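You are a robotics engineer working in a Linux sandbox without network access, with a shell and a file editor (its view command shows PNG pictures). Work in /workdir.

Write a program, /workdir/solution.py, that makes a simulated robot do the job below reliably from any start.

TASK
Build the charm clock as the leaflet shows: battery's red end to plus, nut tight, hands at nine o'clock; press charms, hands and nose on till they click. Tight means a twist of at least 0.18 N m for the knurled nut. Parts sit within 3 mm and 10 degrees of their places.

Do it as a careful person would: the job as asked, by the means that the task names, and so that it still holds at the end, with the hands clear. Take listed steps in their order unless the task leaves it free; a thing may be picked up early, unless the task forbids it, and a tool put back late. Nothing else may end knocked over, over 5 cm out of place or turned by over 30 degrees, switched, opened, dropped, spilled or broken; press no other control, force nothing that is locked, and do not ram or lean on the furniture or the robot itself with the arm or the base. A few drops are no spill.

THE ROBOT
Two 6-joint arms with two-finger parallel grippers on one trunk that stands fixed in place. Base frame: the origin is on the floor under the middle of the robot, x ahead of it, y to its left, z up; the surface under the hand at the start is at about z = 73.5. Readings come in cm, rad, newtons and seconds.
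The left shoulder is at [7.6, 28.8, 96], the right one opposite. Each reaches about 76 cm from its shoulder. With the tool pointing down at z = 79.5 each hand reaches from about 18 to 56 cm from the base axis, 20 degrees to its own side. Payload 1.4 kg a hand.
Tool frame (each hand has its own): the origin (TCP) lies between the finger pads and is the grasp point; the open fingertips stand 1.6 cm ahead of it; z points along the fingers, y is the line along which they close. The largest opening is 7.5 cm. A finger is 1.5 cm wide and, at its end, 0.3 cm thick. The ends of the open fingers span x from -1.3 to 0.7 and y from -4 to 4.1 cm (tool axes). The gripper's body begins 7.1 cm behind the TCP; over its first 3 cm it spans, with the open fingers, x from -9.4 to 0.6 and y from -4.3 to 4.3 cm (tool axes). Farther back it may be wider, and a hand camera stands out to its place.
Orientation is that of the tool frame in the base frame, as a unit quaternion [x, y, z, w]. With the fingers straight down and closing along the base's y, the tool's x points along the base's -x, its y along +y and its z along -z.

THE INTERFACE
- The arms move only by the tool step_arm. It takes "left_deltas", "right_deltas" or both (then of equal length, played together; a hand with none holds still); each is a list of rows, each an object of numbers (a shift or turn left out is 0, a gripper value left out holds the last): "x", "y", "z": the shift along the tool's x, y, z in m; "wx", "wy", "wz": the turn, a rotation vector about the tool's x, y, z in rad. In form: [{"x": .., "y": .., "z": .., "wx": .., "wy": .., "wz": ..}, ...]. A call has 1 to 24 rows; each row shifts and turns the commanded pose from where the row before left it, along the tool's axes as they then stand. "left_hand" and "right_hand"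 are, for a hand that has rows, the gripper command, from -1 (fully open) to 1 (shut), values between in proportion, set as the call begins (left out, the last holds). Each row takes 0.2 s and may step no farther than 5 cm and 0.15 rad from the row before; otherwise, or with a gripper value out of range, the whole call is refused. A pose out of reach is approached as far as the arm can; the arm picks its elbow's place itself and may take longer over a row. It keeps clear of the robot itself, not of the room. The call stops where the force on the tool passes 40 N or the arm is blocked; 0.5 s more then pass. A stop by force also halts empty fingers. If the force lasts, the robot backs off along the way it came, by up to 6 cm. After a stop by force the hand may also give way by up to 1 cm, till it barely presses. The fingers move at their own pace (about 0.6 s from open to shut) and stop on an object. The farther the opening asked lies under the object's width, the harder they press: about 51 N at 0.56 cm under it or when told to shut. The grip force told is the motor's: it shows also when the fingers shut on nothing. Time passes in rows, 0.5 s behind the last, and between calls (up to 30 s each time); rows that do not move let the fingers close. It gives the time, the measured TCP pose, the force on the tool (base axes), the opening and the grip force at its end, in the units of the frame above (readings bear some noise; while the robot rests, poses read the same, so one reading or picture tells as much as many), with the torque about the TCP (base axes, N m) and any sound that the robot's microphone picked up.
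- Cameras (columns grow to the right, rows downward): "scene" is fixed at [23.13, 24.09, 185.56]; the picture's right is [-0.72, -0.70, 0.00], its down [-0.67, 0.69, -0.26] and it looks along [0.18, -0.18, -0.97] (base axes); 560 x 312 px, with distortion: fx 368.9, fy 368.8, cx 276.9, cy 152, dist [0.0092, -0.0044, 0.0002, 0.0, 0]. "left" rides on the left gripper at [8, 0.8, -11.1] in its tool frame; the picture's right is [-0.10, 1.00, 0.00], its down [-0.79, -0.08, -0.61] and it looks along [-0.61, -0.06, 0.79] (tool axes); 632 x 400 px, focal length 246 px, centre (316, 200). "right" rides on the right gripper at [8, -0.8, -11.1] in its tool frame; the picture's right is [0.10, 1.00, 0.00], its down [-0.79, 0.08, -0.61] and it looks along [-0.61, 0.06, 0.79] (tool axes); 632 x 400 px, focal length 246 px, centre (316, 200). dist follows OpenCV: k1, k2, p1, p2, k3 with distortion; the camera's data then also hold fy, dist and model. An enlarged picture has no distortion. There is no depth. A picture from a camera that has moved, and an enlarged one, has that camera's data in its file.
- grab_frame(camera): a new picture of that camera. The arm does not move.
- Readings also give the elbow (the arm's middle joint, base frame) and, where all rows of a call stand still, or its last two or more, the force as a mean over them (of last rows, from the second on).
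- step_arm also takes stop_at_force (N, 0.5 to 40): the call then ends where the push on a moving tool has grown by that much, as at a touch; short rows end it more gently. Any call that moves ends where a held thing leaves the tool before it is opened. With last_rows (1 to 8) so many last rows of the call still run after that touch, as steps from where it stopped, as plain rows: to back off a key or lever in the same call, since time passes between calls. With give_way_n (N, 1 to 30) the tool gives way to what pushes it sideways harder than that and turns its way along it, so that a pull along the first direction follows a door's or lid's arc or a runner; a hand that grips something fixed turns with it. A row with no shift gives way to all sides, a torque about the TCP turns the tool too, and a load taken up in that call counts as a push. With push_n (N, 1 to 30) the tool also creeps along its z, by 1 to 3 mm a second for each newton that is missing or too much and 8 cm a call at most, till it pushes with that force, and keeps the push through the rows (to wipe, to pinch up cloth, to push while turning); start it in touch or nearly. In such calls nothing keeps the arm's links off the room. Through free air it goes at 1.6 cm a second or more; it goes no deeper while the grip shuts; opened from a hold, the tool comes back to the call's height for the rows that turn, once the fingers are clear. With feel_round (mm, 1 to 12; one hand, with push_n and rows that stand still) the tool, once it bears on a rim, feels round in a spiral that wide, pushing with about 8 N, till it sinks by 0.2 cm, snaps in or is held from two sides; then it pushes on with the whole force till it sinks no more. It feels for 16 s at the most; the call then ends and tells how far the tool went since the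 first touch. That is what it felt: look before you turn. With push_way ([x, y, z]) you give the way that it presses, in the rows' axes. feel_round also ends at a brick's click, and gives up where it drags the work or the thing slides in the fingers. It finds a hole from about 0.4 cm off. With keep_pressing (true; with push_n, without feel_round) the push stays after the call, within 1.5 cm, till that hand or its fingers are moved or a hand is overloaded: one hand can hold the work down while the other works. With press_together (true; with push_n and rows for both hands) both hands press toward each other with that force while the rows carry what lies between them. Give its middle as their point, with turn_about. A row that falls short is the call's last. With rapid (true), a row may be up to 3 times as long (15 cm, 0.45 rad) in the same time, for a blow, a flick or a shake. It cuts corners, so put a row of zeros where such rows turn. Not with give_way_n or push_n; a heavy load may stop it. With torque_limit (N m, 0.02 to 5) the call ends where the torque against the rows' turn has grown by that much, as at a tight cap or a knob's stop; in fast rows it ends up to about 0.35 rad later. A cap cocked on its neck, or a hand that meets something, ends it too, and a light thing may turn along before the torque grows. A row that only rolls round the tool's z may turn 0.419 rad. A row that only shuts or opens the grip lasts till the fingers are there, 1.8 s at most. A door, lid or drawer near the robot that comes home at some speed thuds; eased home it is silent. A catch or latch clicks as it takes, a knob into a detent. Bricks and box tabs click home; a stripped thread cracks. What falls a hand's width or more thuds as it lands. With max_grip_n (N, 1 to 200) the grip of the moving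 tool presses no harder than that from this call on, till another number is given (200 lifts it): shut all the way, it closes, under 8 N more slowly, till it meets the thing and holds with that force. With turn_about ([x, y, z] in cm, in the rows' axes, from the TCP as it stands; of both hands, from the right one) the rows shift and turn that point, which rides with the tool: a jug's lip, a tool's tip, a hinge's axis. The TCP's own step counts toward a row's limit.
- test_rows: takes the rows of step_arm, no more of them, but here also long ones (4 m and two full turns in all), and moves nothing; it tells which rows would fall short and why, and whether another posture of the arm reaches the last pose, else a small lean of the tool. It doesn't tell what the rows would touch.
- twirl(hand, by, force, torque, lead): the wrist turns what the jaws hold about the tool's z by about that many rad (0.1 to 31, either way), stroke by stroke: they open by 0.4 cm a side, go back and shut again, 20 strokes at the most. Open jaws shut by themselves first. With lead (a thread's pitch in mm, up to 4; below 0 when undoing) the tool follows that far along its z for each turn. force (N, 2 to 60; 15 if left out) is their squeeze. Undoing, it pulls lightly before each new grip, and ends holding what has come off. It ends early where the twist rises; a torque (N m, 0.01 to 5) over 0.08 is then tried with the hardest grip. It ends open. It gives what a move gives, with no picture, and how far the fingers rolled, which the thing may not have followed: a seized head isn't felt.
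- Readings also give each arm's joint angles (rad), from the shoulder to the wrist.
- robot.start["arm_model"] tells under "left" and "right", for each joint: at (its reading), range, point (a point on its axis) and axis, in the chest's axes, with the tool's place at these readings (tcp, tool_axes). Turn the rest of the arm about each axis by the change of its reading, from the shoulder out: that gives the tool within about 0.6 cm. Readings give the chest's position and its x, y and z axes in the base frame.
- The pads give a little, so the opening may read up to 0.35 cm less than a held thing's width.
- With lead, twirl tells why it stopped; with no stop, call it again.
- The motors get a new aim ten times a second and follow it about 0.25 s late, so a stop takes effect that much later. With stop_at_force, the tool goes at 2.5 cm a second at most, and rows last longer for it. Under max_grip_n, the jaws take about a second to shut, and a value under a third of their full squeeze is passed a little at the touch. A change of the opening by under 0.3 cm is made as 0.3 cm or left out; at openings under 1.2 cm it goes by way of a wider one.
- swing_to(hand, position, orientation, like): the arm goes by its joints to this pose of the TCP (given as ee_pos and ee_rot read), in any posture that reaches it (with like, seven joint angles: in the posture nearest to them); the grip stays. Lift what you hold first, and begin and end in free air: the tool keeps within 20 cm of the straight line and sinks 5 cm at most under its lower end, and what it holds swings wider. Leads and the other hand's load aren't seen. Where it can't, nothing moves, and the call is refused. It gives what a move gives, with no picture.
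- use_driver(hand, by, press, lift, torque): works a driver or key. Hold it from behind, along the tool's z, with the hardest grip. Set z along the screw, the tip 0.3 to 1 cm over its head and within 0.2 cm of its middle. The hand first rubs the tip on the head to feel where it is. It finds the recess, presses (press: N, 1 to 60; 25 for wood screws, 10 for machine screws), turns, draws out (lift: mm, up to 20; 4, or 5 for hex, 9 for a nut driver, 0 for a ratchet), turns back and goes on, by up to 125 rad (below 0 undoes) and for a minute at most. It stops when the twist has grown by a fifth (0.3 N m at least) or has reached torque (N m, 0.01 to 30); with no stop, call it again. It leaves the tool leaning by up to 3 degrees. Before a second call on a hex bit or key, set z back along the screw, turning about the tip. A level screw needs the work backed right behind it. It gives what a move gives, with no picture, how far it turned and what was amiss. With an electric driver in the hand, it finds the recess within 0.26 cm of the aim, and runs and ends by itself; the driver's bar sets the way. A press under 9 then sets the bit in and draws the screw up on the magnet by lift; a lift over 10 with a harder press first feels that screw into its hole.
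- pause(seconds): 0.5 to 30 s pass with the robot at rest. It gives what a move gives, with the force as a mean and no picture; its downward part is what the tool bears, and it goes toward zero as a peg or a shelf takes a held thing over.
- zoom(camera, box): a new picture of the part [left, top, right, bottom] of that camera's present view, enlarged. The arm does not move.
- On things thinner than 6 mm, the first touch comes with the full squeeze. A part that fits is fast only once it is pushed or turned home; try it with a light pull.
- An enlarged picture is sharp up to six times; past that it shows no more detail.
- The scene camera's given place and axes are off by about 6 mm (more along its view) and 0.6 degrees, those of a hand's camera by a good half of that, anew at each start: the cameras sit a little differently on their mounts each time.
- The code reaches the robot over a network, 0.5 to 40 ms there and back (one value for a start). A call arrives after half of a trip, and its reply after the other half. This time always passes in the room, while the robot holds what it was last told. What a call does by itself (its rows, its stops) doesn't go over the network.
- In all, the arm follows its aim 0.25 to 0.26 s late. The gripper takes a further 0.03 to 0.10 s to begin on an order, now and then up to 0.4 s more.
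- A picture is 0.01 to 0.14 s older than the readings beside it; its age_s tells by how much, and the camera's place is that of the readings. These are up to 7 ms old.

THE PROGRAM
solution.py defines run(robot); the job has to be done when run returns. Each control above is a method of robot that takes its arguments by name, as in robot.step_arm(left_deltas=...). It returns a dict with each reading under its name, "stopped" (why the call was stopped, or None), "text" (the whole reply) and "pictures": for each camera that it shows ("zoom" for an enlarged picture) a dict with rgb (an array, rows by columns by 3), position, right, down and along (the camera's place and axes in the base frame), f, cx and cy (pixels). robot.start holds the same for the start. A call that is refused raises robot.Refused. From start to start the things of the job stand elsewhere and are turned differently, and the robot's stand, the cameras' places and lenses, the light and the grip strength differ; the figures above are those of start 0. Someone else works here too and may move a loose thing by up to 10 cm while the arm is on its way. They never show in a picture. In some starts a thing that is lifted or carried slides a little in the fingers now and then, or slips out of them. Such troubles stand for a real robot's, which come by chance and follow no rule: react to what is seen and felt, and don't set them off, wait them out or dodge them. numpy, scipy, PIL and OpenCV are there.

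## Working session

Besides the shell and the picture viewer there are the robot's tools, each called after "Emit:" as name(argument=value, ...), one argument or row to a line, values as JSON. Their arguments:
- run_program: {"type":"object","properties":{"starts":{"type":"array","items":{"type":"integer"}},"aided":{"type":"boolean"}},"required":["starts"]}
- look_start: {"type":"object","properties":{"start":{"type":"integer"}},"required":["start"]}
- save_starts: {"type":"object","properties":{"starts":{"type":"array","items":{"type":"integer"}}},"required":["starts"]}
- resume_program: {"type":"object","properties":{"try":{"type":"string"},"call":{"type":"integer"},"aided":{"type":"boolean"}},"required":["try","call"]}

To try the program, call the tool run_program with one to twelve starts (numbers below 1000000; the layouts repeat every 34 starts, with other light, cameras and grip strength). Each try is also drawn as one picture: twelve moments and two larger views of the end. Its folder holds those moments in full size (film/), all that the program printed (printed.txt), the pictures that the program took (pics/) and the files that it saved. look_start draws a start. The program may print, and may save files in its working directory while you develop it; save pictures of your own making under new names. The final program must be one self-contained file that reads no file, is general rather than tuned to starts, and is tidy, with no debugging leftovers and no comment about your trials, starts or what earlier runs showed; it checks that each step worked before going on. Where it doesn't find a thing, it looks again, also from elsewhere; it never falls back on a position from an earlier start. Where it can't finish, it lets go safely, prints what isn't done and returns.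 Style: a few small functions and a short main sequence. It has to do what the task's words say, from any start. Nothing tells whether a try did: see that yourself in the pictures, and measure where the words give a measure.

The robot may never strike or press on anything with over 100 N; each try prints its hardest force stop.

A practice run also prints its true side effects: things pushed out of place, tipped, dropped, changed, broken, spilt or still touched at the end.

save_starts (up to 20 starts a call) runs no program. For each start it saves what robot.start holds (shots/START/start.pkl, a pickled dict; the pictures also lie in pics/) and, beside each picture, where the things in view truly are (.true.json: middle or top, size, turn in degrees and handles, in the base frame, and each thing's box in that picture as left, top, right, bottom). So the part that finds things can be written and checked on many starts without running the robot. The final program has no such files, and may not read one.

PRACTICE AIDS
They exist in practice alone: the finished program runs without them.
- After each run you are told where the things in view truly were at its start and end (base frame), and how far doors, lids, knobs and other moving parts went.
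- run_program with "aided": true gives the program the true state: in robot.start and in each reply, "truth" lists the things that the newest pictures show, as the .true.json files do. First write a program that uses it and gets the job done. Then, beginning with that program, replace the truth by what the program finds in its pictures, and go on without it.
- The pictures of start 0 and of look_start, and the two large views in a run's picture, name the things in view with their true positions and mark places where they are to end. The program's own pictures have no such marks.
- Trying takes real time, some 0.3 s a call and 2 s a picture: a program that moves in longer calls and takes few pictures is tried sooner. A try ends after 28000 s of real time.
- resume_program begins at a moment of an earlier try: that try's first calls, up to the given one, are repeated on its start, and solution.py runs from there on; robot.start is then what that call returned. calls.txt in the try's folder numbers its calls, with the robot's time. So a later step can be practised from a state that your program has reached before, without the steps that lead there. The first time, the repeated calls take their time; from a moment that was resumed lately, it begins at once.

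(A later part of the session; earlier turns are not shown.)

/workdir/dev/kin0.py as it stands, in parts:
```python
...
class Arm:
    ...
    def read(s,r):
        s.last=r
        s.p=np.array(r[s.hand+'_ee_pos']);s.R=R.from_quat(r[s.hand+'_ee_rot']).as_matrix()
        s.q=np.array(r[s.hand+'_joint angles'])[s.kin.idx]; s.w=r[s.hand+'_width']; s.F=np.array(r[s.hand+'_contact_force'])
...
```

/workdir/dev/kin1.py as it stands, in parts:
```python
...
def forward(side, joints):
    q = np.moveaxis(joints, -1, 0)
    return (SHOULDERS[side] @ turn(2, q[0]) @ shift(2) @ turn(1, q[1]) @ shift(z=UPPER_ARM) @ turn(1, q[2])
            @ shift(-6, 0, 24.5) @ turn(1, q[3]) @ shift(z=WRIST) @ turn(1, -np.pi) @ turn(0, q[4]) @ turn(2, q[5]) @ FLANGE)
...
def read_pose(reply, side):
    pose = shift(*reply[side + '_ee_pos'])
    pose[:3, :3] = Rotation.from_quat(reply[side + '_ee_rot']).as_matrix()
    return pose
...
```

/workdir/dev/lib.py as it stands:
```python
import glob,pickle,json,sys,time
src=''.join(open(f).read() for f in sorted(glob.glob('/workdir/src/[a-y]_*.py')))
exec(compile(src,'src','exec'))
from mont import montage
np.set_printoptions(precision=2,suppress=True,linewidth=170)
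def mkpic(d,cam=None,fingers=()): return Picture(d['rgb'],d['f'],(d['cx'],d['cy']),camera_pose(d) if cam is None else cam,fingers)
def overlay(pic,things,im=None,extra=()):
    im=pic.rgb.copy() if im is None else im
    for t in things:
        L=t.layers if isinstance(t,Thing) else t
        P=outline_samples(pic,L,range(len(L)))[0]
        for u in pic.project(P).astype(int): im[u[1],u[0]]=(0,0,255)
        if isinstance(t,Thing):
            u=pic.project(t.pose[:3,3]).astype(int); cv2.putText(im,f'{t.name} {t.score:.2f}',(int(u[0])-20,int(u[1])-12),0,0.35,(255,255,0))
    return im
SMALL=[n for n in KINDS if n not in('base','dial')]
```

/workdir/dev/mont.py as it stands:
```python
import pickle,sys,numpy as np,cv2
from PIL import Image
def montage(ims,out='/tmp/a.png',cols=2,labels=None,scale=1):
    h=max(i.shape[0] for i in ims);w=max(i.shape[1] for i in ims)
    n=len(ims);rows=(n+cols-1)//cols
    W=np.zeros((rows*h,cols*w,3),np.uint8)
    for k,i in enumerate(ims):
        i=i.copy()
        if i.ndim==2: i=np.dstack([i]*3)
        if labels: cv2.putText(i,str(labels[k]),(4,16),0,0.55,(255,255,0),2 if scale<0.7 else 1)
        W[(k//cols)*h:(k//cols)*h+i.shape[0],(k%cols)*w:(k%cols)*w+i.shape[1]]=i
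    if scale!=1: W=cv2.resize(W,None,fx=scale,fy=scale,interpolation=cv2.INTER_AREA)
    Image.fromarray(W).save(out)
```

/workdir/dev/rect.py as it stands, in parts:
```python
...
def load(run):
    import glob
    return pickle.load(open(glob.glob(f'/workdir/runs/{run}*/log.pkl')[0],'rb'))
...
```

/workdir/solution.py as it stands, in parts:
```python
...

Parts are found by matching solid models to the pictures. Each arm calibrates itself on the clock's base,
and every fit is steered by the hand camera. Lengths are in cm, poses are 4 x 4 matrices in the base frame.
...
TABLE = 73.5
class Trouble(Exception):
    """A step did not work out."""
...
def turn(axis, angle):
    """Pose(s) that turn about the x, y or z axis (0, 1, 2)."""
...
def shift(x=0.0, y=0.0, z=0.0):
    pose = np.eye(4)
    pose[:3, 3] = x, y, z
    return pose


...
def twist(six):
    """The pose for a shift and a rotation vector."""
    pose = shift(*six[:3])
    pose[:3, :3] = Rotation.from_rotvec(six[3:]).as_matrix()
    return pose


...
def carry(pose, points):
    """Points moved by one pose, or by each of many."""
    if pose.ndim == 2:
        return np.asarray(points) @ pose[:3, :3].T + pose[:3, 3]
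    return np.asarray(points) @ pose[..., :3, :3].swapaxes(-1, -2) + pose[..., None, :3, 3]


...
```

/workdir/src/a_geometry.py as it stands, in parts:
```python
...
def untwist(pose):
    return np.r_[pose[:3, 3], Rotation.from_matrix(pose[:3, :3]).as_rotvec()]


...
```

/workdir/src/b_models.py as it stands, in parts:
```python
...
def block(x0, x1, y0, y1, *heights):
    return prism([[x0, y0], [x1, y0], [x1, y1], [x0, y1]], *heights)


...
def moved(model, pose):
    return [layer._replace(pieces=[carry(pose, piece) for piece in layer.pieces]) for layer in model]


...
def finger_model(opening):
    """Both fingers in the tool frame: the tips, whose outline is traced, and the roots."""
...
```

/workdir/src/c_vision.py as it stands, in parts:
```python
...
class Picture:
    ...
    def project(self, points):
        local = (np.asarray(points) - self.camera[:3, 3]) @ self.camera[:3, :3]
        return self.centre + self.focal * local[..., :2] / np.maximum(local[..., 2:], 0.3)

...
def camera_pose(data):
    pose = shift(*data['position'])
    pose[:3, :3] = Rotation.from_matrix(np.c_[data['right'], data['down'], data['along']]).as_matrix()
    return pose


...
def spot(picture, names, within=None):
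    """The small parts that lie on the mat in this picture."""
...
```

```bash
cd /workdir/dev; cat > t.py <<'EOF'
from lib import *
exec(open('kin1.py').read())
L=pickle.load(open('/workdir/runs/008_start1/log.pkl','rb'))
np.set_printoptions(precision=1,suppress=True)
def raw(l):
    r=np.array(l['raw'])[[0,1,3,4,5,6]]
    return (r-[0,0,0,0,np.pi/2,0])*([-1,1,1,1,1,1] if l['side']=='left' else [1,1,1,1,-1,-1])
for i,l in enumerate(L[:55]):
    print(i,l['tag'], 'lag',1000*(l['aim']-raw(l)),'dpose',untwist(inv(forward(l['side'],raw(l)))@l['pose'])*[10,10,10,1000,1000,1000])
D=np.array([untwist(inv(forward(l['side'],raw(l)))@l['pose'])*[10,10,10,1000,1000,1000] for l in L]); print(D.mean(0),D.std(0))
M=pickle.load(open('/workdir/runs/006_start0/log.pkl','rb'))
E=[];E2=[]
for i,l in enumerate(M):
    if l['kind']=='pic' and l['tag']=='cal':
        g=M[i-1]; P=read_pose(g,'left'); C=camera_pose(l['pic'])
        E.append(untwist(inv(P)@C)); E2.append(untwist(inv(forward('left',raw(dict(side='left',raw=g['left_joint angles']))))@C))
np.set_printoptions(precision=4)
print(np.mean(E,0),np.std(E,0));print(np.mean(E2,0),np.std(E2,0))
EOF
python t.py
```

```text
0 big lag [-3.6 12.7 -7.2 -9.7  3.3 -5.2] dpose [-0.2 -0.2 -0.2  1.  -0.7 -0.2]
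1 ramp lag [-1.6  5.7  5.8 -6.7  8.3 -0.2] dpose [ 0.2  0.4  0.4 -0.3  1.8 -0.1]
2 ramp lag [-1.6  5.7  3.8 -4.7 11.3  4.8] dpose [-0.1 -0.  -0.4  0.2 -0.1 -0.5]
3 ramp lag [ 0.4  7.7 -3.2  0.3 13.3  5.8] dpose [-0.4 -0.2 -0.7 -0.   0.5  1.3]
4 ramp lag [-0.6  6.7  4.8 -3.7  7.3  5.8] dpose [ 0.2 -0.1  0.1  0.6  2.3 -0. ]
5 ramp lag [ 1.4  6.7  4.8 -1.7 11.3  3.8] dpose [ 0.2  0.1 -0.1 -0.7  2.3  0.7]
6 ramp lag [3.4 8.7 4.8 1.3 5.3 1.8] dpose [-0.2  0.  -0.2  1.1 -2.5  0.1]
7 ramp lag [ 3.4 10.7  1.8  1.3 10.3  6.8] dpose [ 0.3 -0.2  0.2 -0.3  0.8  1.5]
8 ramp lag [ 1.4 10.7  3.8  2.3 13.3  8.8] dpose [-0.2 -0.6  0.  -0.7 -0.2  0.3]
9 ramp lag [ 3.4  9.7  5.8 -1.7  8.3  7.8] dpose [-0.6 -0.5  0.   0.  -2.2  2.3]
10 ramp lag [ 2.4  7.7  0.8  0.3 11.3  5.8] dpose [ 0.2 -0.1 -0.3 -1.1 -0.3  1.5]
11 ramp lag [ 2.4  5.7 -1.2 -2.7  6.3  0.8] dpose [ 0.1  0.5 -0.3 -0.1 -0.6 -0.6]
12 ramp lag [-1.6  3.7  5.8 -9.7  3.3 -4.2] dpose [ 0.2 -0.2 -0.3 -0.2 -0.8  1.5]
13 ramp lag [-0.6  1.7  3.8 -4.7 -1.7 -7.2] dpose [ 0.2  0.3 -0.   0.4  0.4 -0.8]
14 ramp lag [-0.6 -0.3  1.8 -3.7 -4.7 -7.2] dpose [ 0.1 -0.3 -0.  -0.9  1.8  0.5]
15 ramp lag [-2.6 -2.3 -0.2 -8.7 -4.7 -5.2] dpose [-0.2 -0.1 -0.4  0.3 -0.3 -0.6]
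16 ramp lag [-4.6 -4.3 -1.2 -8.7 -7.7 -4.2] dpose [-0.5 -0.5 -0.6  0.6 -1.4 -0.3]
17 ramp lag [ -4.6  -6.3  -1.2 -10.7 -11.7  -6.2] dpose [-0.1  0.2 -0.2  2.2 -1.5  0.9]
18 ramp lag [-4.6 -6.3 -3.2 -1.7 -5.7 -7.2] dpose [ 0.4  0.8  0.4 -1.1  0.8 -1.1]
19 ramp lag [-5.6 -8.3 -3.2 -6.7 -5.7 -5.2] dpose [ 0.4  0.   0.2  0.1  0.8 -1.3]
20 ramp lag [ -3.6 -10.3  -5.2  -5.7 -10.7  -7.2] dpose [ 0.2  0.5  0.1 -0.2  0.3 -1.3]
21 ramp lag [-3.6 -8.3 -3.2 -2.7 -3.7 -2.2] dpose [ 0.3 -0.  -0.  -0.5  2.   0.5]
22 ramp lag [-1.6 -8.3 -8.2  5.3 -0.7  2.8] dpose [-0.3  0.2 -0.6  0.2 -1.3 -1.9]
23 ramp lag [-1.6 -4.3 -4.2  2.3  4.3  4.8] dpose [ 0.5 -0.1  0.5  0.4  1.1  0.5]
24 ramp lag [ 0.4 -2.3 -2.2  5.3  6.3  7.8] dpose [ 0.6  0.   0.6 -0.1  2.3 -1. ]
25 ramp lag [ 1.4 -0.3 -0.2  1.3  9.3  5.8] dpose [ 0.2  0.5  0.4 -2.2  1.  -1.7]
26 ramp lag [ 1.4  1.7  1.8  4.3 10.3  5.8] dpose [ 0.1 -0.5  0.5  0.  -0.3  1.6]
27 ramp lag [ 3.4  1.7 -0.2  1.3  5.3  4.8] dpose [-0.3 -0.  -0.5 -0.7 -1.8  1.2]
28 ramp lag [ 3.4  3.7 -7.2  7.3  8.3  6.8] dpose [-0.5 -0.1 -0.6 -0.5 -2.7 -0.2]
29 ramp lag [ 2.4  5.7 -3.2 -1.7 11.3  7.8] dpose [-0.  -0.1  0.  -0.1 -1.3  0.4]
30 ramp lag [ 4.4  7.7 -1.2  3.3  6.3  7.8] dpose [-0.1 -0.2 -0.2 -0.7  0.4 -0.3]
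31 rand lag [ -6.4 -11.7  -1.4 -13.6  -5.8  -6.4] dpose [-0.2 -0.1 -0.1  0.5  0.3 -0.6]
32 rand lag [ 0.4 -0.9 -5.2 -7.7 -6.4 -4. ] dpose [-0.1 -0.3 -0.1  0.7 -0.4  0.7]
33 rand lag [ -2.9 -10.5 -13.1   7.3  -4.1  -4.7] dpose [-0.   0.   0.2  1.   0.4 -0.3]
34 rand lag [ 2.5  2.1  1.3 12.3 -0.7 10.3] dpose [ 0.2  0.2  0.6 -1.3  1.7  1.2]
35 rand lag [ 5.4 -7.4 -4.  -5.4  1.5  3.4] dpose [ 1.   0.3  0.7  1.3  2.6 -0.4]
36 rand lag [ -8.7 -10.4   3.7   1.5   7.7   7.5] dpose [-0.  -0.4 -0.1  1.1  0.8  0.6]
37 rand lag [-5.2 -9.6  5.5  5.1 -6.5 10.2] dpose [ 0.2 -0.2  0.1 -1.   0.6  0.7]
38 rand lag [ 4.8 -0.5 -6.9 -5.1 10.   6.6] dpose [ 0.2 -0.3 -0.   2.1 -0.3  0.4]
39 rand lag [ 3.4  4.8 -5.  -2.  -7.9 -3.5] dpose [-0.  -0.6 -0.   0.9 -0.3  1.3]
40 rand lag [-4.5 -3.4 -1.6  4.2 -8.3 -8.1] dpose [-0.1  0.2  0.   1.5  1.3 -0.8]
41 rand lag [ -1.  -15.    4.6  -6.6  13.1   4. ] dpose [-0.   0.7 -0.1 -1.   0.6 -1.8]
42 rand lag [  3.2   9.9   2.5 -12.8   2.8  10.3] dpose [ 0.8 -0.2  0.6 -0.8  1.9 -1.1]
43 rand lag [-0.6 -9.5 -1.7  9.7 -7.6  6.8] dpose [ 0.1 -0.2  0.5 -2.2  0.2 -0.7]
44 rand lag [-5.2 12.7 -8.4  3.3  0.9 -2.9] dpose [-0.2  0.3 -0.2  1.1 -2.  -2.3]
45 rand lag [-6.4 -1.  -0.5 13.1 -3.4 10.5] dpose [-0.4  0.3 -0.5  0.8  0.1 -0.6]
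46 rand lag [-1.5  7.4 -6.8 -6.8  8.8 -0.3] dpose [-0.1  0.3  0.1  1.5 -1.   0.6]
47 rand lag [  1.  -13.2  -6.   -7.8  11.3  -0.5] dpose [ 0.   0.  -0.2 -1.1 -0.  -0.7]
48 rand lag [ -0.3 -12.1   7.3  -1.1  -6.1  -4.6] dpose [ 0.1 -0.   0.5 -0.8 -1.1  0.2]
49 rand lag [ -7.1   0.5 -14.8   7.6   6.   -3.1] dpose [ 0.1 -0.3 -0.3  0.2  1.   1.5]
50 rand lag [  6.3 -10.9  -4.7   7.1   7.6   6.7] dpose [-0.4 -0.2 -0.2  0.2 -1.9 -0.8]
51 still lag [  6.3 -10.9  -4.7   7.1   7.6   6.7] dpose [-0.3 -0.1 -0.1  0.2 -1.9 -0.8]
52 still lag [ 6.3 -8.9 -4.7  7.1  7.6  6.7] dpose [ 0.1 -0.   0.7  0.6  2.  -0.8]
53 still lag [ 6.3 -8.9 -4.7  7.1  7.6  6.7] dpose [ 0.1  0.1  0.7  0.6  2.  -0.8]
54 big lag [  5.3   7.6   4.5 -22.3  -6.7  -6.7] dpose [-0.1  0.8  0.  -1.4  0.4 -2.1]
[ 0.  -0.   0.   0.   0.1  0.1] [0.3 0.3 0.3 0.9 1.2 1.2]
[  8.082    0.7821 -11.0272  -0.4964  -0.5466   1.6009] [0.0312 0.0638 0.0192 0.0014 0.0014 0.0013]
[  8.0877   0.7821 -11.0295  -0.4961  -0.5467   1.6008] [0.0354 0.0656 0.0293 0.0015 0.0015 0.0015]
```

```bash
cd /workdir/dev; cat > t.py <<'EOF'
from lib import *
exec(open('kin1.py').read())
L=pickle.load(open('/workdir/runs/008_start1/log.pkl','rb'))
np.set_printoptions(precision=1,suppress=True)
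def raw(l):
    r=np.array(l['raw'])[[0,1,3,4,5,6]]
    return (r-[0,0,0,0,np.pi/2,0])*([-1,1,1,1,1,1] if l['side']=='left' else [1,1,1,1,-1,-1])
for i,l in enumerate(L):
    if l['tag'] in('ramp',) and (i<31 or i>108):
        A=forward(l['side'],l['aim']); A0=forward(l['side'],L[i-1]['aim'])
        print(i,'cmd',10*(A-A0)[:3,3],'got',10*(l['pose']-L[i-1]['pose'])[:3,3],'dq',1000*(raw(l)-raw(L[i-1])),'lag',1000*(l['aim']-raw(l)))
print(np.unique(np.round([np.diff(np.sort(np.unique([l['raw'][j] for l in L[1:31]]))).min() for j in (0,1,3,4,5,6)],4))*1000)
EOF
python t.py
```

```text
1 cmd [-0.6  2.5 -1.5] got [ 1.2 -0.1 -2.2] dq [  0.   9. -11.   2.   0.   0.] lag [-1.6  5.7  5.8 -6.7  8.3 -0.2]
2 cmd [-0.6  2.5 -1.5] got [-0.9  1.8 -1.1] dq [2. 2. 4. 3. 2. 0.] lag [-1.6  5.7  3.8 -4.7 11.3  4.8]
3 cmd [-0.6  2.5 -1.4] got [-1.6  1.4 -1.9] dq [0. 0. 9. 0. 3. 4.] lag [ 0.4  7.7 -3.2  0.3 13.3  5.8]
4 cmd [-0.7  2.5 -1.4] got [ 0.7  3.4 -0.8] dq [ 3.  3. -6.  9. 11.  5.] lag [-0.6  6.7  4.8 -3.7  7.3  5.8]
5 cmd [-0.7  2.5 -1.4] got [-1.2  1.  -1.2] dq [0. 2. 2. 3. 1. 7.] lag [ 1.4  6.7  4.8 -1.7 11.3  3.8]
6 cmd [-0.7  2.5 -1.4] got [ 0.4  1.5 -0.3] dq [ 0.  0.  2.  2. 11.  7.] lag [3.4 8.7 4.8 1.3 5.3 1.8]
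7 cmd [-0.7  2.5 -1.4] got [-2.   2.3 -1.7] dq [2. 0. 5. 5. 0. 0.] lag [ 3.4 10.7  1.8  1.3 10.3  6.8]
8 cmd [-0.7  2.5 -1.3] got [ 0.5  1.9 -0.7] dq [4. 2. 0. 4. 2. 3.] lag [ 1.4 10.7  3.8  2.3 13.3  8.8]
9 cmd [-0.7  2.5 -1.3] got [-0.8  2.5 -1.2] dq [ 0.  3.  0.  9. 10.  6.] lag [ 3.4  9.7  5.8 -1.7  8.3  7.8]
10 cmd [-0.7  2.5 -1.3] got [-2.2  3.8 -3.3] dq [3. 4. 7. 3. 2. 7.] lag [ 2.4  7.7  0.8  0.3 11.3  5.8]
11 cmd [ 0.7 -2.5  1.3] got [ 0.2 -0.6  0. ] dq [-2.  0.  0. -2.  0.  0.] lag [ 2.4  5.7 -1.2 -2.7  6.3  0.8]
12 cmd [ 0.7 -2.5  1.3] got [ 1.5 -1.2  2.2] dq [ 2.  0. -9.  2. -2.  0.] lag [-1.6  3.7  5.8 -9.7  3.3 -4.2]
13 cmd [ 0.7 -2.5  1.3] got [ 1.5 -2.1 -0.4] dq [ -3.   0.   0. -10.   0.  -2.] lag [-0.6  1.7  3.8 -4.7 -1.7 -7.2]
14 cmd [ 0.7 -2.5  1.4] got [ 0.3 -2.3 -0.1] dq [-2.  0.  0. -6. -2. -5.] lag [-0.6 -0.3  1.8 -3.7 -4.7 -7.2]
15 cmd [ 0.7 -2.5  1.4] got [ 0.  -0.4  0.4] dq [ 0.  0.  0.  0. -5. -7.] lag [-2.6 -2.3 -0.2 -8.7 -4.7 -5.2]
16 cmd [ 0.7 -2.5  1.4] got [ 1.1 -1.4  0.5] dq [ 0.  0. -1. -5. -2. -6.] lag [-4.6 -4.3 -1.2 -8.7 -7.7 -4.2]
17 cmd [ 0.7 -2.5  1.4] got [ 0.5 -0.8  0. ] dq [-2.  0. -2. -3. -1. -3.] lag [ -4.6  -6.3  -1.2 -10.7 -11.7  -6.2]
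18 cmd [ 0.6 -2.5  1.4] got [ 1.4 -3.5  0.2] dq [ -2.  -2.   0. -14. -11.  -4.] lag [-4.6 -6.3 -3.2 -1.7 -5.7 -7.2]
19 cmd [ 0.6 -2.5  1.5] got [-0.6 -1.8  0.7] dq [-1.  0. -2.  0. -5. -7.] lag [-5.6 -8.3 -3.2 -6.7 -5.7 -5.2]
20 cmd [ 0.6 -2.5  1.5] got [ 0.5 -2.1  0.1] dq [-4.  0.  0. -6.  0. -3.] lag [ -3.6 -10.3  -5.2  -5.7 -10.7  -7.2]
21 cmd [-0.6  2.5 -1.5] got [-0.4  0.5  0.1] dq [ 2.  0.  0.  2. -2.  0.] lag [-3.6 -8.3 -3.2 -2.7 -3.7 -2.2]
22 cmd [-0.6  2.5 -1.5] got [-0.4  1.  -2. ] dq [ 0.  2.  7. -3.  2.  0.] lag [-1.6 -8.3 -8.2  5.3 -0.7  2.8]
23 cmd [-0.6  2.5 -1.4] got [-1.1  1.5  0.2] dq [ 2. -2. -2.  8.  0.  3.] lag [-1.6 -4.3 -4.2  2.3  4.3  4.8]
24 cmd [-0.7  2.5 -1.4] got [-0.1  0.7 -0.1] dq [0. 0. 0. 2. 3. 2.] lag [ 0.4 -2.3 -2.2  5.3  6.3  7.8]
25 cmd [-0.7  2.5 -1.4] got [-0.9  1.9  0.3] dq [1. 0. 0. 9. 2. 7.] lag [ 1.4 -0.3 -0.2  1.3  9.3  5.8]
26 cmd [-0.7  2.5 -1.4] got [ 0.   0.6 -0.1] dq [2. 0. 0. 2. 4. 5.] lag [ 1.4  1.7  1.8  4.3 10.3  5.8]
27 cmd [-0.7  2.5 -1.4] got [-1.4  3.3 -0.7] dq [ 0.  2.  4.  8. 10.  6.] lag [ 3.4  1.7 -0.2  1.3  5.3  4.8]
28 cmd [-0.7  2.5 -1.3] got [-0.9  2.  -2.1] dq [ 2.  0.  9. -1.  2.  3.] lag [ 3.4  3.7 -7.2  7.3  8.3  6.8]
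29 cmd [-0.7  2.5 -1.3] got [-1.7  3.2  0. ] dq [ 3.  0. -2. 14.  2.  4.] lag [ 2.4  5.7 -3.2 -1.7 11.3  7.8]
30 cmd [-0.7  2.5 -1.3] got [0.9 1.1 0.3] dq [ 0.  0.  0.  0. 10.  5.] lag [ 4.4  7.7 -1.2  3.3  6.3  7.8]
110 cmd [-2.4  0.8 -1.1] got [-0.4  0.8 -0.9] dq [-2.  2.  0.  0.  9.  9.] lag [-0.4 13.4 -0.9 -0.2  5.3  5.3]
111 cmd [-2.4  0.8 -1.1] got [-0.2  0.  -1. ] dq [2. 2. 0. 0. 0. 2.] lag [-0.4 13.4  1.1  4.8 10.3  8.3]
112 cmd [-2.4  0.8 -1.1] got [-1.   1.3 -0.6] dq [0. 3. 2. 1. 9. 3.] lag [ 1.6 12.4  1.1  8.8  6.3 10.3]
113 cmd [-2.4  0.8 -1.1] got [-2.2  0.4 -1.2] dq [3. 2. 0. 7. 1. 6.] lag [ 0.6 12.4  3.1  6.8 10.3  9.3]
114 cmd [-2.4  0.8 -1. ] got [-4.4  0.3 -2.6] dq [ 0.  3.  5.  7.  7. 10.] lag [ 2.6 11.4  0.1  4.8  8.3  4.3]
115 cmd [-2.4  0.8 -1. ] got [-1.9  0.7 -1.1] dq [2. 4. 0. 6. 7. 0.] lag [2.6 9.4 2.1 3.8 6.3 9.3]
116 cmd [-2.4  0.8 -1. ] got [-2.3 -0.4 -1.7] dq [0. 0. 7. 0. 0. 5.] lag [ 4.6 11.4 -2.9  8.8 11.3  9.3]
117 cmd [-2.4  0.8 -1. ] got [-2.1  0.5  0.1] dq [2. 2. 1. 7. 7. 7.] lag [ 4.6 11.4 -1.9  6.8  9.3  7.3]
118 cmd [-2.4  0.8 -1. ] got [-0.8  1.2 -0.5] dq [1. 0. 0. 1. 6. 4.] lag [ 5.6 13.4  0.1 10.8  8.3  8.3]
119 cmd [-2.4  0.7 -0.9] got [-4.   1.3 -1.8] dq [ 4.  5.  0. 11.  7.  9.] lag [ 3.6 10.4  2.1  4.8  6.3  4.3]
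120 cmd [ 2.4 -0.7  0.9] got [ 0.  -0.1 -0.2] dq [0. 2. 0. 0. 0. 0.] lag [ 1.6  6.4  0.1 -0.2  1.3 -0.7]
121 cmd [ 2.4 -0.8  1. ] got [ 0.6 -0.6 -0.1] dq [-2.  0.  0. -4. -2.  0.] lag [ 1.6  4.4 -1.9 -1.2 -1.7 -5.7]
122 cmd [ 2.4 -0.8  1. ] got [ 0.5 -0.4  0. ] dq [ 0.  0.  0. -2. -2. -4.] lag [-0.4  2.4 -3.9 -4.2 -4.7 -6.7]
123 cmd [ 2.4 -0.8  1. ] got [3.6 0.2 0.4] dq [ -3.  -2.  -1. -10.  -2.  -7.] lag [ 0.6  2.4 -4.9  0.8 -7.7 -4.7]
124 cmd [ 2.4 -0.8  1. ] got [ 0.8 -0.8 -0.3] dq [ 0.  0.  0. -2. -5.  0.] lag [-1.4  0.4 -6.9 -2.2 -7.7 -9.7]
125 cmd [ 2.4 -0.8  1. ] got [ 0.9 -0.3  0.2] dq [-2.  0.  0. -3. -2. -5.] lag [ -1.4  -1.6  -8.9  -4.2 -10.7  -9.7]
126 cmd [ 2.4 -0.8  1.1] got [ 1.9 -0.9 -0.2] dq [ 0.  0.  0. -5. -7. -5.] lag [ -3.4  -3.6 -10.9  -4.2  -8.7  -9.7]
127 cmd [ 2.4 -0.8  1.1] got [ 2.3 -0.7  1.2] dq [ 0.  0. -7. -2. -8. -6.] lag [-5.4 -5.6 -5.9 -7.2 -5.7 -8.7]
128 cmd [ 2.4 -0.8  1.1] got [ 3.7 -0.9  0.8] dq [-5.  0. -2. -9. -2. -3.] lag [ -2.4  -7.6  -5.9  -3.2  -8.7 -10.7]
129 cmd [ 2.4 -0.8  1.1] got [ 0.8 -1.4 -0.1] dq [ 0.  0. -2. -2. -9. -7.] lag [-4.4 -9.6 -5.9 -6.2 -4.7 -8.7]
130 cmd [-2.4  0.8 -1.1] got [ 0.2  0.3 -0.1] dq [ 0.  0.  0. -1.  2. -2.] lag [-2.4 -7.6 -3.9 -0.2 -1.7 -1.7]
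131 cmd [-2.4  0.8 -1.1] got [-0.1  0.6  0.1] dq [0. 0. 0. 0. 2. 0.] lag [-0.4 -5.6 -1.9  4.8  1.3  3.3]
132 cmd [-2.4  0.8 -1.1] got [-1.2  0.2  0.1] dq [1. 0. 0. 5. 1. 4.] lag [ 0.6 -3.6  0.1  4.8  5.3  4.3]
133 cmd [-2.4  0.8 -1.1] got [-0.4  1.  -0.4] dq [2. 0. 2. 0. 0. 1.] lag [ 0.6 -1.6  0.1  9.8 10.3  8.3]
134 cmd [-2.4  0.8 -1. ] got [-5.3 -0.4 -0.9] dq [ 0.  0.  5. 12.  9.  9.] lag [ 2.6  0.4 -2.9  2.8  6.3  4.3]
135 cmd [-2.4  0.8 -1. ] got [-1.5  1.1 -0.2] dq [2. 0. 0. 4. 5. 2.] lag [ 2.6  2.4 -0.9  3.8  6.3  7.3]
136 cmd [-2.4  0.8 -1. ] got [-0.4  0.1  0.2] dq [0. 0. 0. 1. 6. 7.] lag [4.6 4.4 1.1 7.8 5.3 5.3]
137 cmd [-2.4  0.8 -1. ] got [-1.   0.7 -0.1] dq [2. 2. 0. 4. 0. 3.] lag [ 4.6  4.4  3.1  8.8 10.3  7.3]
138 cmd [-2.4  0.8 -1. ] got [-1.5  1.2  0.4] dq [1. 0. 0. 5. 5. 4.] lag [ 5.6  6.4  5.1  8.8 10.3  8.3]
139 cmd [-2.4  0.7 -0.9] got [-2.9  0.8 -0.8] dq [ 0.  0.  4.  7. 10.  9.] lag [7.6 8.4 3.1 6.8 5.3 4.3]
[1. 2.]
```

```bash
cd /workdir; cat > src/d_arm.py <<'EOF'
# ---------------------------------------------------------------- the arms

SHOULDERS = {'left': shift(6, 30, 96), 'right': shift(6, -30, 96)}
UPPER_ARM, FOREARM, FOREARM_BEND, WRIST = 26.4, np.hypot(24.5, 6), np.arctan2(6, 24.5), 7.4
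FLANGE = turn(1, np.pi) @ shift(4.4, 0, 16.63)
LOWEST = np.array([-2.0, -1.5, FOREARM_BEND + 0.3, -1.5, -1.45, -2.0])
HIGHEST = np.array([2.0, 2.0, 2.9, 1.5, 1.45, 2.0])
FRICTION_LAG = np.array([4, 8, 4, 5, 7, 6]) / 1000
WIDE_OPEN, FINGERTIP, CRUISE = 7.5, 1.6, TABLE + 11


def forward(side, joints):
    """The tool's pose(s) for six joint angles."""
    q = np.moveaxis(joints, -1, 0)
    return (SHOULDERS[side] @ turn(2, q[0]) @ shift(2) @ turn(1, q[1]) @ shift(z=UPPER_ARM) @ turn(1, q[2])
            @ shift(-6, 0, 24.5) @ turn(1, q[3]) @ shift(z=WRIST) @ turn(1, -np.pi) @ turn(0, q[4]) @ turn(2, q[5]) @ FLANGE)


def inverse(side, pose, least_bend=0.0):
    """The joint angles for the tool's pose(s). Where that is too far, the arm stretches toward it."""
    wrist = inv(SHOULDERS[side]) @ pose @ inv(FLANGE)
    swing = np.arctan2(wrist[..., 1, 3], wrist[..., 0, 3])
    m = turn(2, -swing) @ wrist
    dip = np.pi + np.arctan2(m[..., 0, 2], m[..., 2, 2])
    out, up = m[..., 0, 3] - 2 - WRIST * np.sin(dip), m[..., 2, 3] - WRIST * np.cos(dip)
    cosine = (out ** 2 + up ** 2 - UPPER_ARM ** 2 - FOREARM ** 2) / (2 * UPPER_ARM * FOREARM)
    bend = np.arccos(np.clip(cosine, -1, np.cos(least_bend)))
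    lift = np.arctan2(out, up) - np.arctan2(FOREARM * np.sin(bend), UPPER_ARM + FOREARM * np.cos(bend))
    return np.stack([swing, lift, bend + FOREARM_BEND, dip - lift - bend - FOREARM_BEND,
                     np.arcsin(np.clip(-m[..., 1, 2], -1, 1)), np.arctan2(m[..., 1, 0], m[..., 1, 1])], -1)


def pointing(heading, pitch):
    """The tool's turn: fingers down, leaning forward by pitch, the camera looking along heading."""
    return turn(2, heading) @ turn(1, np.pi - np.asarray(pitch))


def hand_points(opening):
    """Points on the fingers, the gripper's body and its camera, in the tool frame."""
    levels = np.array([[1.6, -0.6, 0.6, 0.28], [-0.9, -2.7, 0.75, 0.76], [-4.5, -6.0, 0.8, 2.3], [-7.1, -9.4, 0.8, 3.2]])
    points = [block(7.2, 10.2, -2.2, 2.2, -13.5, -10.2), block(8.7, 8.7, -0.8, 0.8, -10.2), block(-9.4, 0.8, -4.5, 4.5, -7.1)]
    for z in (1.6, 1.3, 1.0, 0.5, 0, -1, -2, -3, -4.5, -6):
        back, front, thick = (np.interp(-z, -levels[:, 0], column) for column in levels.T[1:])
        points += [[(x, side * (opening / 2 + y), z) for x in np.linspace(back, front, 5) for y in (0, thick) for side in (-1, 1)]]
    return np.vstack(points)


def as_rows(poses):
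    steps = [untwist(inv(a) @ b) * [0.01, 0.01, 0.01, 1, 1, 1] for a, b in zip(poses, poses[1:])]
    return [dict(zip(('x', 'y', 'z', 'wx', 'wy', 'wz'), map(float, step))) for step in steps]


class Arm:
    """One arm with its camera. Its joints and poses are the true ones: the readings plus calibrated offsets."""

    def __init__(self, robot, side):
        self.robot, self.side = robot, side
        self.offsets, self.lag, self.sounds = np.zeros(6), np.zeros(6), ''
        self.note(robot.start)
        data = robot.start['pictures'][side]
        self.given_lens = self.lens = inv(self.pose) @ camera_pose(data)
        self.focal, self.centre, self.size = data['f'], (data['cx'], data['cy']), np.array(data['rgb'].shape[1::-1])

    def note(self, reply):
        pose = shift(*reply[self.side + '_ee_pos'])
        pose[:3, :3] = Rotation.from_quat(reply[self.side + '_ee_rot']).as_matrix()
        self.reading, self.opening, self.reply = inverse(self.side, pose), reply[self.side + '_width'], reply

    @property
    def joints(self):
        return self.reading + self.offsets

    @property
    def pose(self):
        return forward(self.side, self.joints)

    def margin(self, poses):
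        """How far (rad) the joints stay from their limits at the pose(s); below 0 it is out of reach."""
        reading = inverse(self.side, poses) - self.offsets
        return np.minimum(reading - LOWEST, HIGHEST - reading).min(-1)

    def send(self, rows, opening=None, **options):
        if opening is not None:
            options[self.side + '_hand'] = float(np.clip(1 - 2 * opening / WIDE_OPEN, -1, 1))
        self.note(self.robot.step_arm(**{self.side + '_deltas': rows}, **options))
        log('step', self, rows=rows, options=options)  # DBG
        return self.reply['stopped']

    def follow(self, path, stride=4.0, **options):
        """Goes through a list of joint angles. The last aim leads by as much as friction will hold each joint back."""
        before = self.reading
        path = np.vstack([before, np.array(path) - self.offsets])
        last = path[-1] - path[-2]
        lead = np.clip(last / 0.002, -1, 1)
        path[-1] += (FRICTION_LAG * np.sign(last) - self.lag) * abs(lead)
        rows = []
        for a, b in zip(path, path[1:]):
            poses = forward(self.side, np.linspace(a, b, 9))
            length = sum(max(norm(six[:3]) / stride, norm(six[3:]) / 0.12) for six in map(untwist, inv(poses[:-1]) @ poses[1:]))
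            rows += as_rows(forward(self.side, np.linspace(a, b, int(length) + 2)))
        rows.append({'x': 0})
        for first in range(0, len(rows), 24):
            stopped = self.send(rows[first:first + 24], **options)
            if stopped:
                self.lag = np.zeros(6)
                return stopped
        self.lag = np.clip(self.lag + path[-1] - self.reading, -1.5 * FRICTION_LAG, 1.5 * FRICTION_LAG)
        return None

    def line(self, pose):
        """Joint angles along the straight way from here to a pose."""
        start = self.pose
        way = untwist(inv(start) @ pose)
        count = int(max(norm(way[:3]) / 2, norm(way[3:]) / 0.1)) + 1
        return [inverse(self.side, start @ twist(way * (k + 1) / count), 0.2) for k in range(count)]

    def move(self, pose, within=None, **options):
        """Goes straight to a pose, and corrects until the fingertips are within that distance of it."""
        for _ in range(6):
            if self.follow(self.line(pose), **options):
                raise Trouble(f'the {self.side} arm met something: {self.reply["stopped"]}')
            if within is None or norm((self.pose - pose) @ [0, 0, FINGERTIP, 1]) < within:
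                return

    def raised(self, joints, height):
        """The posture nearest to this one in which no part of the hand is below that height."""
        for _ in range(4):
            pose = forward(self.side, joints)
            missing = height - carry(pose, hand_points(WIDE_OPEN))[:, 2].min()
            if missing > 0.05:
                joints = inverse(self.side, shift(z=missing) @ pose, 0.35)
                joints = np.clip(joints - self.offsets, LOWEST, HIGHEST) + self.offsets
        return joints

    def travel(self, pose, **options):
        """Goes up, across above everything on the table, and down to a pose."""
        heights = np.linspace(TABLE, CRUISE, 4)[1:]
        start, goal = self.joints, inverse(self.side, pose, 0.3)
        up, down = ([self.raised(joints, height) for height in heights] for joints in (start, goal))
        across = [self.raised(joints, CRUISE) for joints in np.linspace(up[-1], down[-1], 6)[1:-1]]
        path = [start] + up + across + down[::-1] + [goal]
        path = [b for a, b in zip(path, path[1:]) if norm(a - b) > 1e-3]
        if path and self.follow(path, **options):
            raise Trouble(f'the {self.side} arm met something: {self.reply["stopped"]}')

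    def park(self):
        outward = np.sign(SHOULDERS[self.side][1, 3])
        self.travel(shift(20, 52 * outward, 98) @ pointing(outward, 0))

    def grip(self, opening, **options):
        self.send([{'x': 0}] * 3, opening, **options)

    def look(self, points=None, box=None):
        """A picture, enlarged to take in these points or that box."""
        camera = self.pose @ self.lens
        if points is not None:
            pixels = Picture(np.zeros((8, 8, 3)), self.focal, self.centre, camera).project(points)
            box = np.clip([pixels.min(0), pixels.max(0)], 0, self.size).ravel()
        if box is None:
            data = self.robot.grab_frame(camera=self.side)['pictures'][self.side]
        else:
            half = self.size / 2 * np.clip(np.max(np.subtract(box[2:], box[:2]) / self.size), 1 / 5, 0.99)
            middle = np.clip(np.add(box[2:], box[:2]) / 2, half, self.size - half)
            data = self.robot.zoom(camera=self.side, box=[*map(float, middle - half), *map(float, middle + half)])['pictures']['zoom']
        log('pic', self, data=data)  # DBG
        return Picture(data['rgb'], data['f'], (data['cx'], data['cy']), camera, moved(finger_model(self.opening), self.pose))


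EOF
cat > dev/dbg.py <<'EOF'
import pickle, sys, time
LOG = []
TAG = ['']
def tag(t): TAG[0] = t
def log(kind, arm, **kw):
    e = dict(kind=kind, tag=TAG[0], side=arm.side, reading=arm.reading, offsets=arm.offsets, lens=arm.lens, opening=arm.opening, **kw)
    if kind == 'pic':
        d = dict(kw['data']); d['rgb'] = cv2.imencode('.png', d['rgb'][..., ::-1])[1]; e['data'] = d
    else:
        e['reply'] = {k: v for k, v in arm.reply.items() if k != 'pictures'}
    with open('log.pkl', 'ab') as f: pickle.dump(e, f)
    LOG.append(1)
np.set_printoptions(precision=2, suppress=True, linewidth=170)
EOF
cat > dev/e5.py <<'EOF'
def run(robot):
    arms=[Arm(robot,'left'),Arm(robot,'right')]
    pickle.dump({k:v for k,v in robot.start.items()},open('start.pkl','wb'))
    arms[1].park()
    for arm,y in zip(arms,(22,-22)):
        for x,z,p in ((25,98,-0.1),(45,97,0.0),(55,96,0.25)):
            P=shift(x,y,z)@pointing(0,p); print(arm.side,x,arm.margin(P))
            arm.travel(P); print(untwist(inv(P)@arm.pose))
            tag('full'); arm.look()
            tag('tile')
            for u in (0,158,316): arm.look(box=[u,0,u+316,200])
        if arm.side=='left':
            P=shift(50,10,92)@pointing(0,0.5); arm.travel(P); tag('leaflet'); arm.look(); arm.look(box=[216,150,416,280])
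        arm.park()
EOF
cat > dev/mk.sh <<'EOF'
#!/bin/bash
cd /workdir; cat src/[a-y]_*.py dev/dbg.py "$@" > solution.py; python -m py_compile solution.py
EOF
chmod +x dev/mk.sh; dev/mk.sh dev/e5.py
cat >> dev/lib.py <<'EOF'
def loadlog(run):
    f=open(glob.glob(f'/workdir/runs/{run}*/log.pkl')[0],'rb'); L=[]
    while True:
        try: e=pickle.load(f)
        except EOFError: return L
        e['i']=len(L); L.append(e)
def rgbof(e): return np.ascontiguousarray(cv2.imdecode(e['data']['rgb'],1)[...,::-1])
def poseof(e,offsets=None): return forward(e['side'],e['reading']+(e['offsets'] if offsets is None else offsets))
def picof(e,offsets=None,lens=None):
    d=e['data']; P=poseof(e,offsets)
    return Picture(rgbof(e),d['f'],(d['cx'],d['cy']),P@(e['lens'] if lens is None else lens),moved(finger_model(e['opening']),P))
def pics(L,t=''): return [e for e in L if e['kind']=='pic' and e['tag'].startswith(t)]
def log(*a,**k): pass
def tag(t): pass
EOF
```

```text
(no output)
```

Emit:
run_program(
  starts=[2],
)

```text
start 2: the program ran to its end; ended at 27 s after 36 calls; force stops 0; side effects: none; picture: runs/009_start2/film.png
truly, at the start (base frame, cm): bear face dial middle [37.5, 33.0, 74.3], turned 82.0 degrees; clock battery middle [60.6, 19.0, 74.2], turned -11.0 degrees; knurled nut middle [64.6, -6.8, 73.9], turned -180.0 degrees; red bear charm middle [41.1, -27.7, 74.0], turned 65.0 degrees; pink heart charm middle [30.1, -0.5, 74.0], turned -112.0 degrees; gold star charm middle [45.1, -21.8, 74.0], turned 161.0 degrees; yellow bear charm middle [35.8, -40.2, 74.0], turned 141.0 degrees; gold star charm middle [42.0, -38.7, 74.0], turned 84.0 degrees; pink heart charm middle [55.1, -26.3, 74.0], turned -85.0 degrees; blue bear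 charm middle [33.2, -11.7, 74.0], turned 18.0 degrees; pink heart charm middle [38.9, -20.2, 74.0], turned -99.0 degrees; gold star charm middle [28.9, -25.9, 74.0], turned 68.0 degrees; green bear charm middle [52.7, -12.2, 74.0], turned -88.0 degrees; gold star charm middle [51.8, -36.5, 74.0], turned -98.0 degrees; pink heart charm middle [38.5, -9.2, 74.0], turned -123.0 degrees; hour hand middle [52.4, -21.5, 73.9], turned 176.0 degrees
truly, at the end (base frame, cm): bear face dial middle [37.5, 33.0, 74.3], turned 82.0 degrees; clock battery middle [60.6, 19.0, 74.2], turned -11.0 degrees; knurled nut middle [64.6, -6.8, 73.9], turned -180.0 degrees; red bear charm middle [41.1, -27.7, 74.0], turned 65.0 degrees; pink heart charm middle [30.1, -0.5, 74.0], turned -112.0 degrees; gold star charm middle [45.1, -21.8, 74.0], turned 161.0 degrees; yellow bear charm middle [35.8, -40.2, 74.0], turned 141.0 degrees; gold star charm middle [42.0, -38.7, 74.0], turned 84.0 degrees; pink heart charm middle [55.1, -26.3, 74.0], turned -85.0 degrees; blue bear charm middle [33.2, -11.7, 74.0], turned 18.0 degrees; pink heart charm middle [38.9, -20.2, 74.0], turned -99.0 degrees; gold star charm middle [28.9, -25.9, 74.0], turned 68.0 degrees; green bear charm middle [52.7, -12.2, 74.0], turned -88.0 degrees; gold star charm middle [51.8, -36.5, 74.0], turned -98.0 degrees; pink heart charm middle [38.5, -9.2, 74.0], turned -123.0 degrees; hour hand middle [52.4, -21.5, 73.9], turned 176.0 degrees
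left 25 0.11076974660580241
[-0.42 -0.04  0.05 -0.   -0.   -0.  ]
left 45 -0.039191427914269994
[-0.16 -0.13  0.44  0.01 -0.03 -0.  ]
left 55 -0.30000000000000004
[-0.78  0.01  0.55  0.01 -0.07 -0.  ]
right 25 0.11076974660580241
[-0.12  0.31 -0.16 -0.01 -0.01 -0.  ]
right 45 -0.039191427914269994
[ 0.37  0.1  -0.19  0.    0.    0.  ]
right 55 -0.30000000000000004
[ 0.96  0.05  0.68  0.    0.01 -0.  ]
```

```bash
cd /workdir/dev; python -c "
from lib import *
L=loadlog('009')
P=pics(L)
montage([rgbof(e) for e in P[:14]+P[18:20]],'/tmp/a.png',4,[e['tag'] for e in P],0.6)
montage([rgbof(e) for e in P[12:14]],'/tmp/b.png',2)
"
```

```text
(no output)
```

View /tmp/a.png

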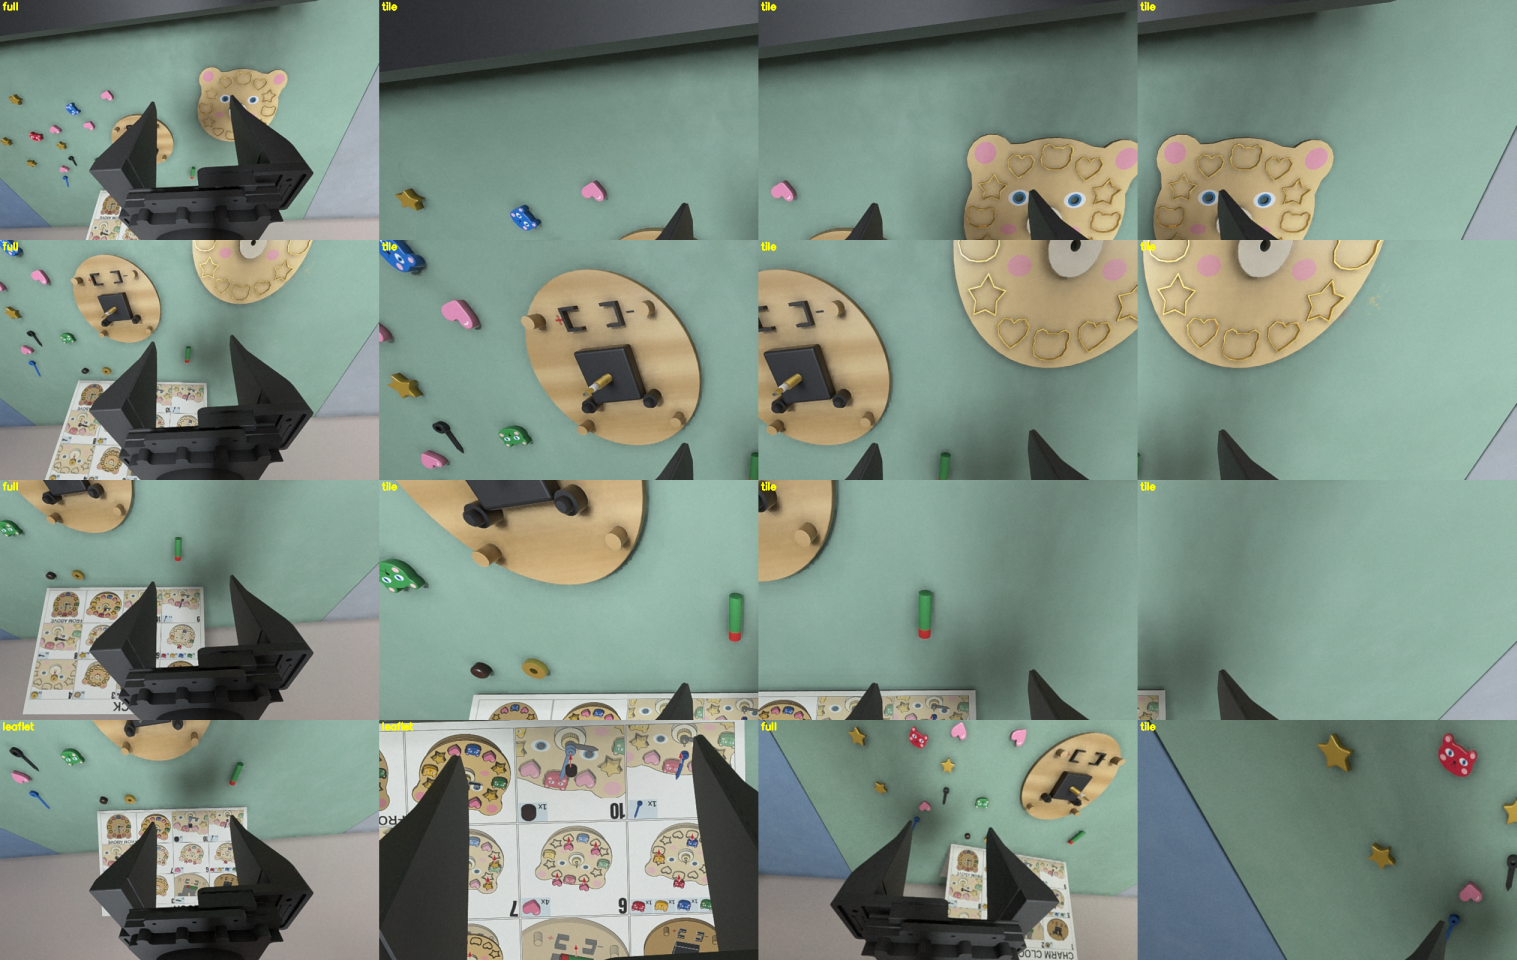

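```bash
cd /workdir/dev; cat > t.py <<'EOF'
from lib import *
L=loadlog('009'); ims=[]
for e in pics(L,'tile'):
    p=picof(e); t=time.time(); f=spot(p,SMALL); print(e['i'],round(time.time()-t,1),[(x.name,x.pose[:2,3].round(1),round(x.score,2)) for x in f])
    ims.append(overlay(p,f))
montage([ims[i] for i in (0,3,6,9,10,11,12,13,14)],'/tmp/a.png',3,None,0.8)
EOF
python t.py
```

```text
3 0.6 [('heart', array([31.3, -0.2]), 0.73), ('star', array([ 30.4, -25. ]), 0.69), ('blue bear', array([ 34.4, -11.4]), 0.59)]
4 0.3 [('heart', array([31.3, -0.1]), 0.73)]
5 0.2 []
8 1.0 [('heart', array([39.9, -7.7]), 0.71), ('star', array([ 46.4, -19.7]), 0.63), ('hour hand', array([ 51.9, -19.9]), 0.65), ('heart', array([ 56.4, -24.9]), 0.72)]
9 0.4 []
10 0.4 []
13 0.6 [('nut', array([ 72.2, -10.6]), 0.47)]
14 0.5 []
15 0.2 []
22 0.9 [('star', array([ 26.8, -27.1]), 0.7), ('yellow bear', array([ 33.2, -41.3]), 0.53), ('heart', array([ 36.3, -21.6]), 0.72), ('star', array([ 39. , -39.7]), 0.7)]
23 1.3 [('star', array([ 26.8, -27.1]), 0.71), ('heart', array([28.1, -1.8]), 0.73), ('yellow bear', array([ 33.2, -41.3]), 0.54), ('heart', array([ 36.3, -21.6]), 0.75), ('star', array([ 39. , -39.7]), 0.7), ('heart', array([ 35.9, -10.9]), 0.64)]
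24 0.5 [('heart', array([28.1, -1.9]), 0.68), ('heart', array([ 35.9, -10.9]), 0.64)]
27 1.0 [('star', array([ 39.8, -39.7]), 0.76), ('red bear', array([ 39.1, -28.3]), 0.6), ('star', array([ 49.3, -37.2]), 0.75), ('heart', array([ 52.8, -27. ]), 0.73)]
28 1.1 [('heart', array([ 37.1, -20.6]), 0.47), ('star', array([ 39.8, -39.7]), 0.72), ('red bear', array([ 39.1, -28.3]), 0.6), ('heart', array([36.8, -9.1]), 0.6), ('star', array([ 43.2, -22.2]), 0.69), ('star', array([ 49.3, -37.2]), 0.74), ('hour hand', array([ 48.5, -22.1]), 0.53), ('heart', array([ 52.7, -27. ]), 0.74), ('nose', array([ 60.9, -14.8]), 0.65)]
29 0.6 [('heart', array([ 37.1, -20.5]), 0.51), ('heart', array([36.8, -9.1]), 0.62), ('nose', array([ 60.9, -14.8]), 0.66)]
32 0.4 []
33 0.5 [('nose', array([ 57.2, -15.5]), 0.52)]
34 0.6 [('nose', array([ 57.3, -15.5]), 0.51)]
```

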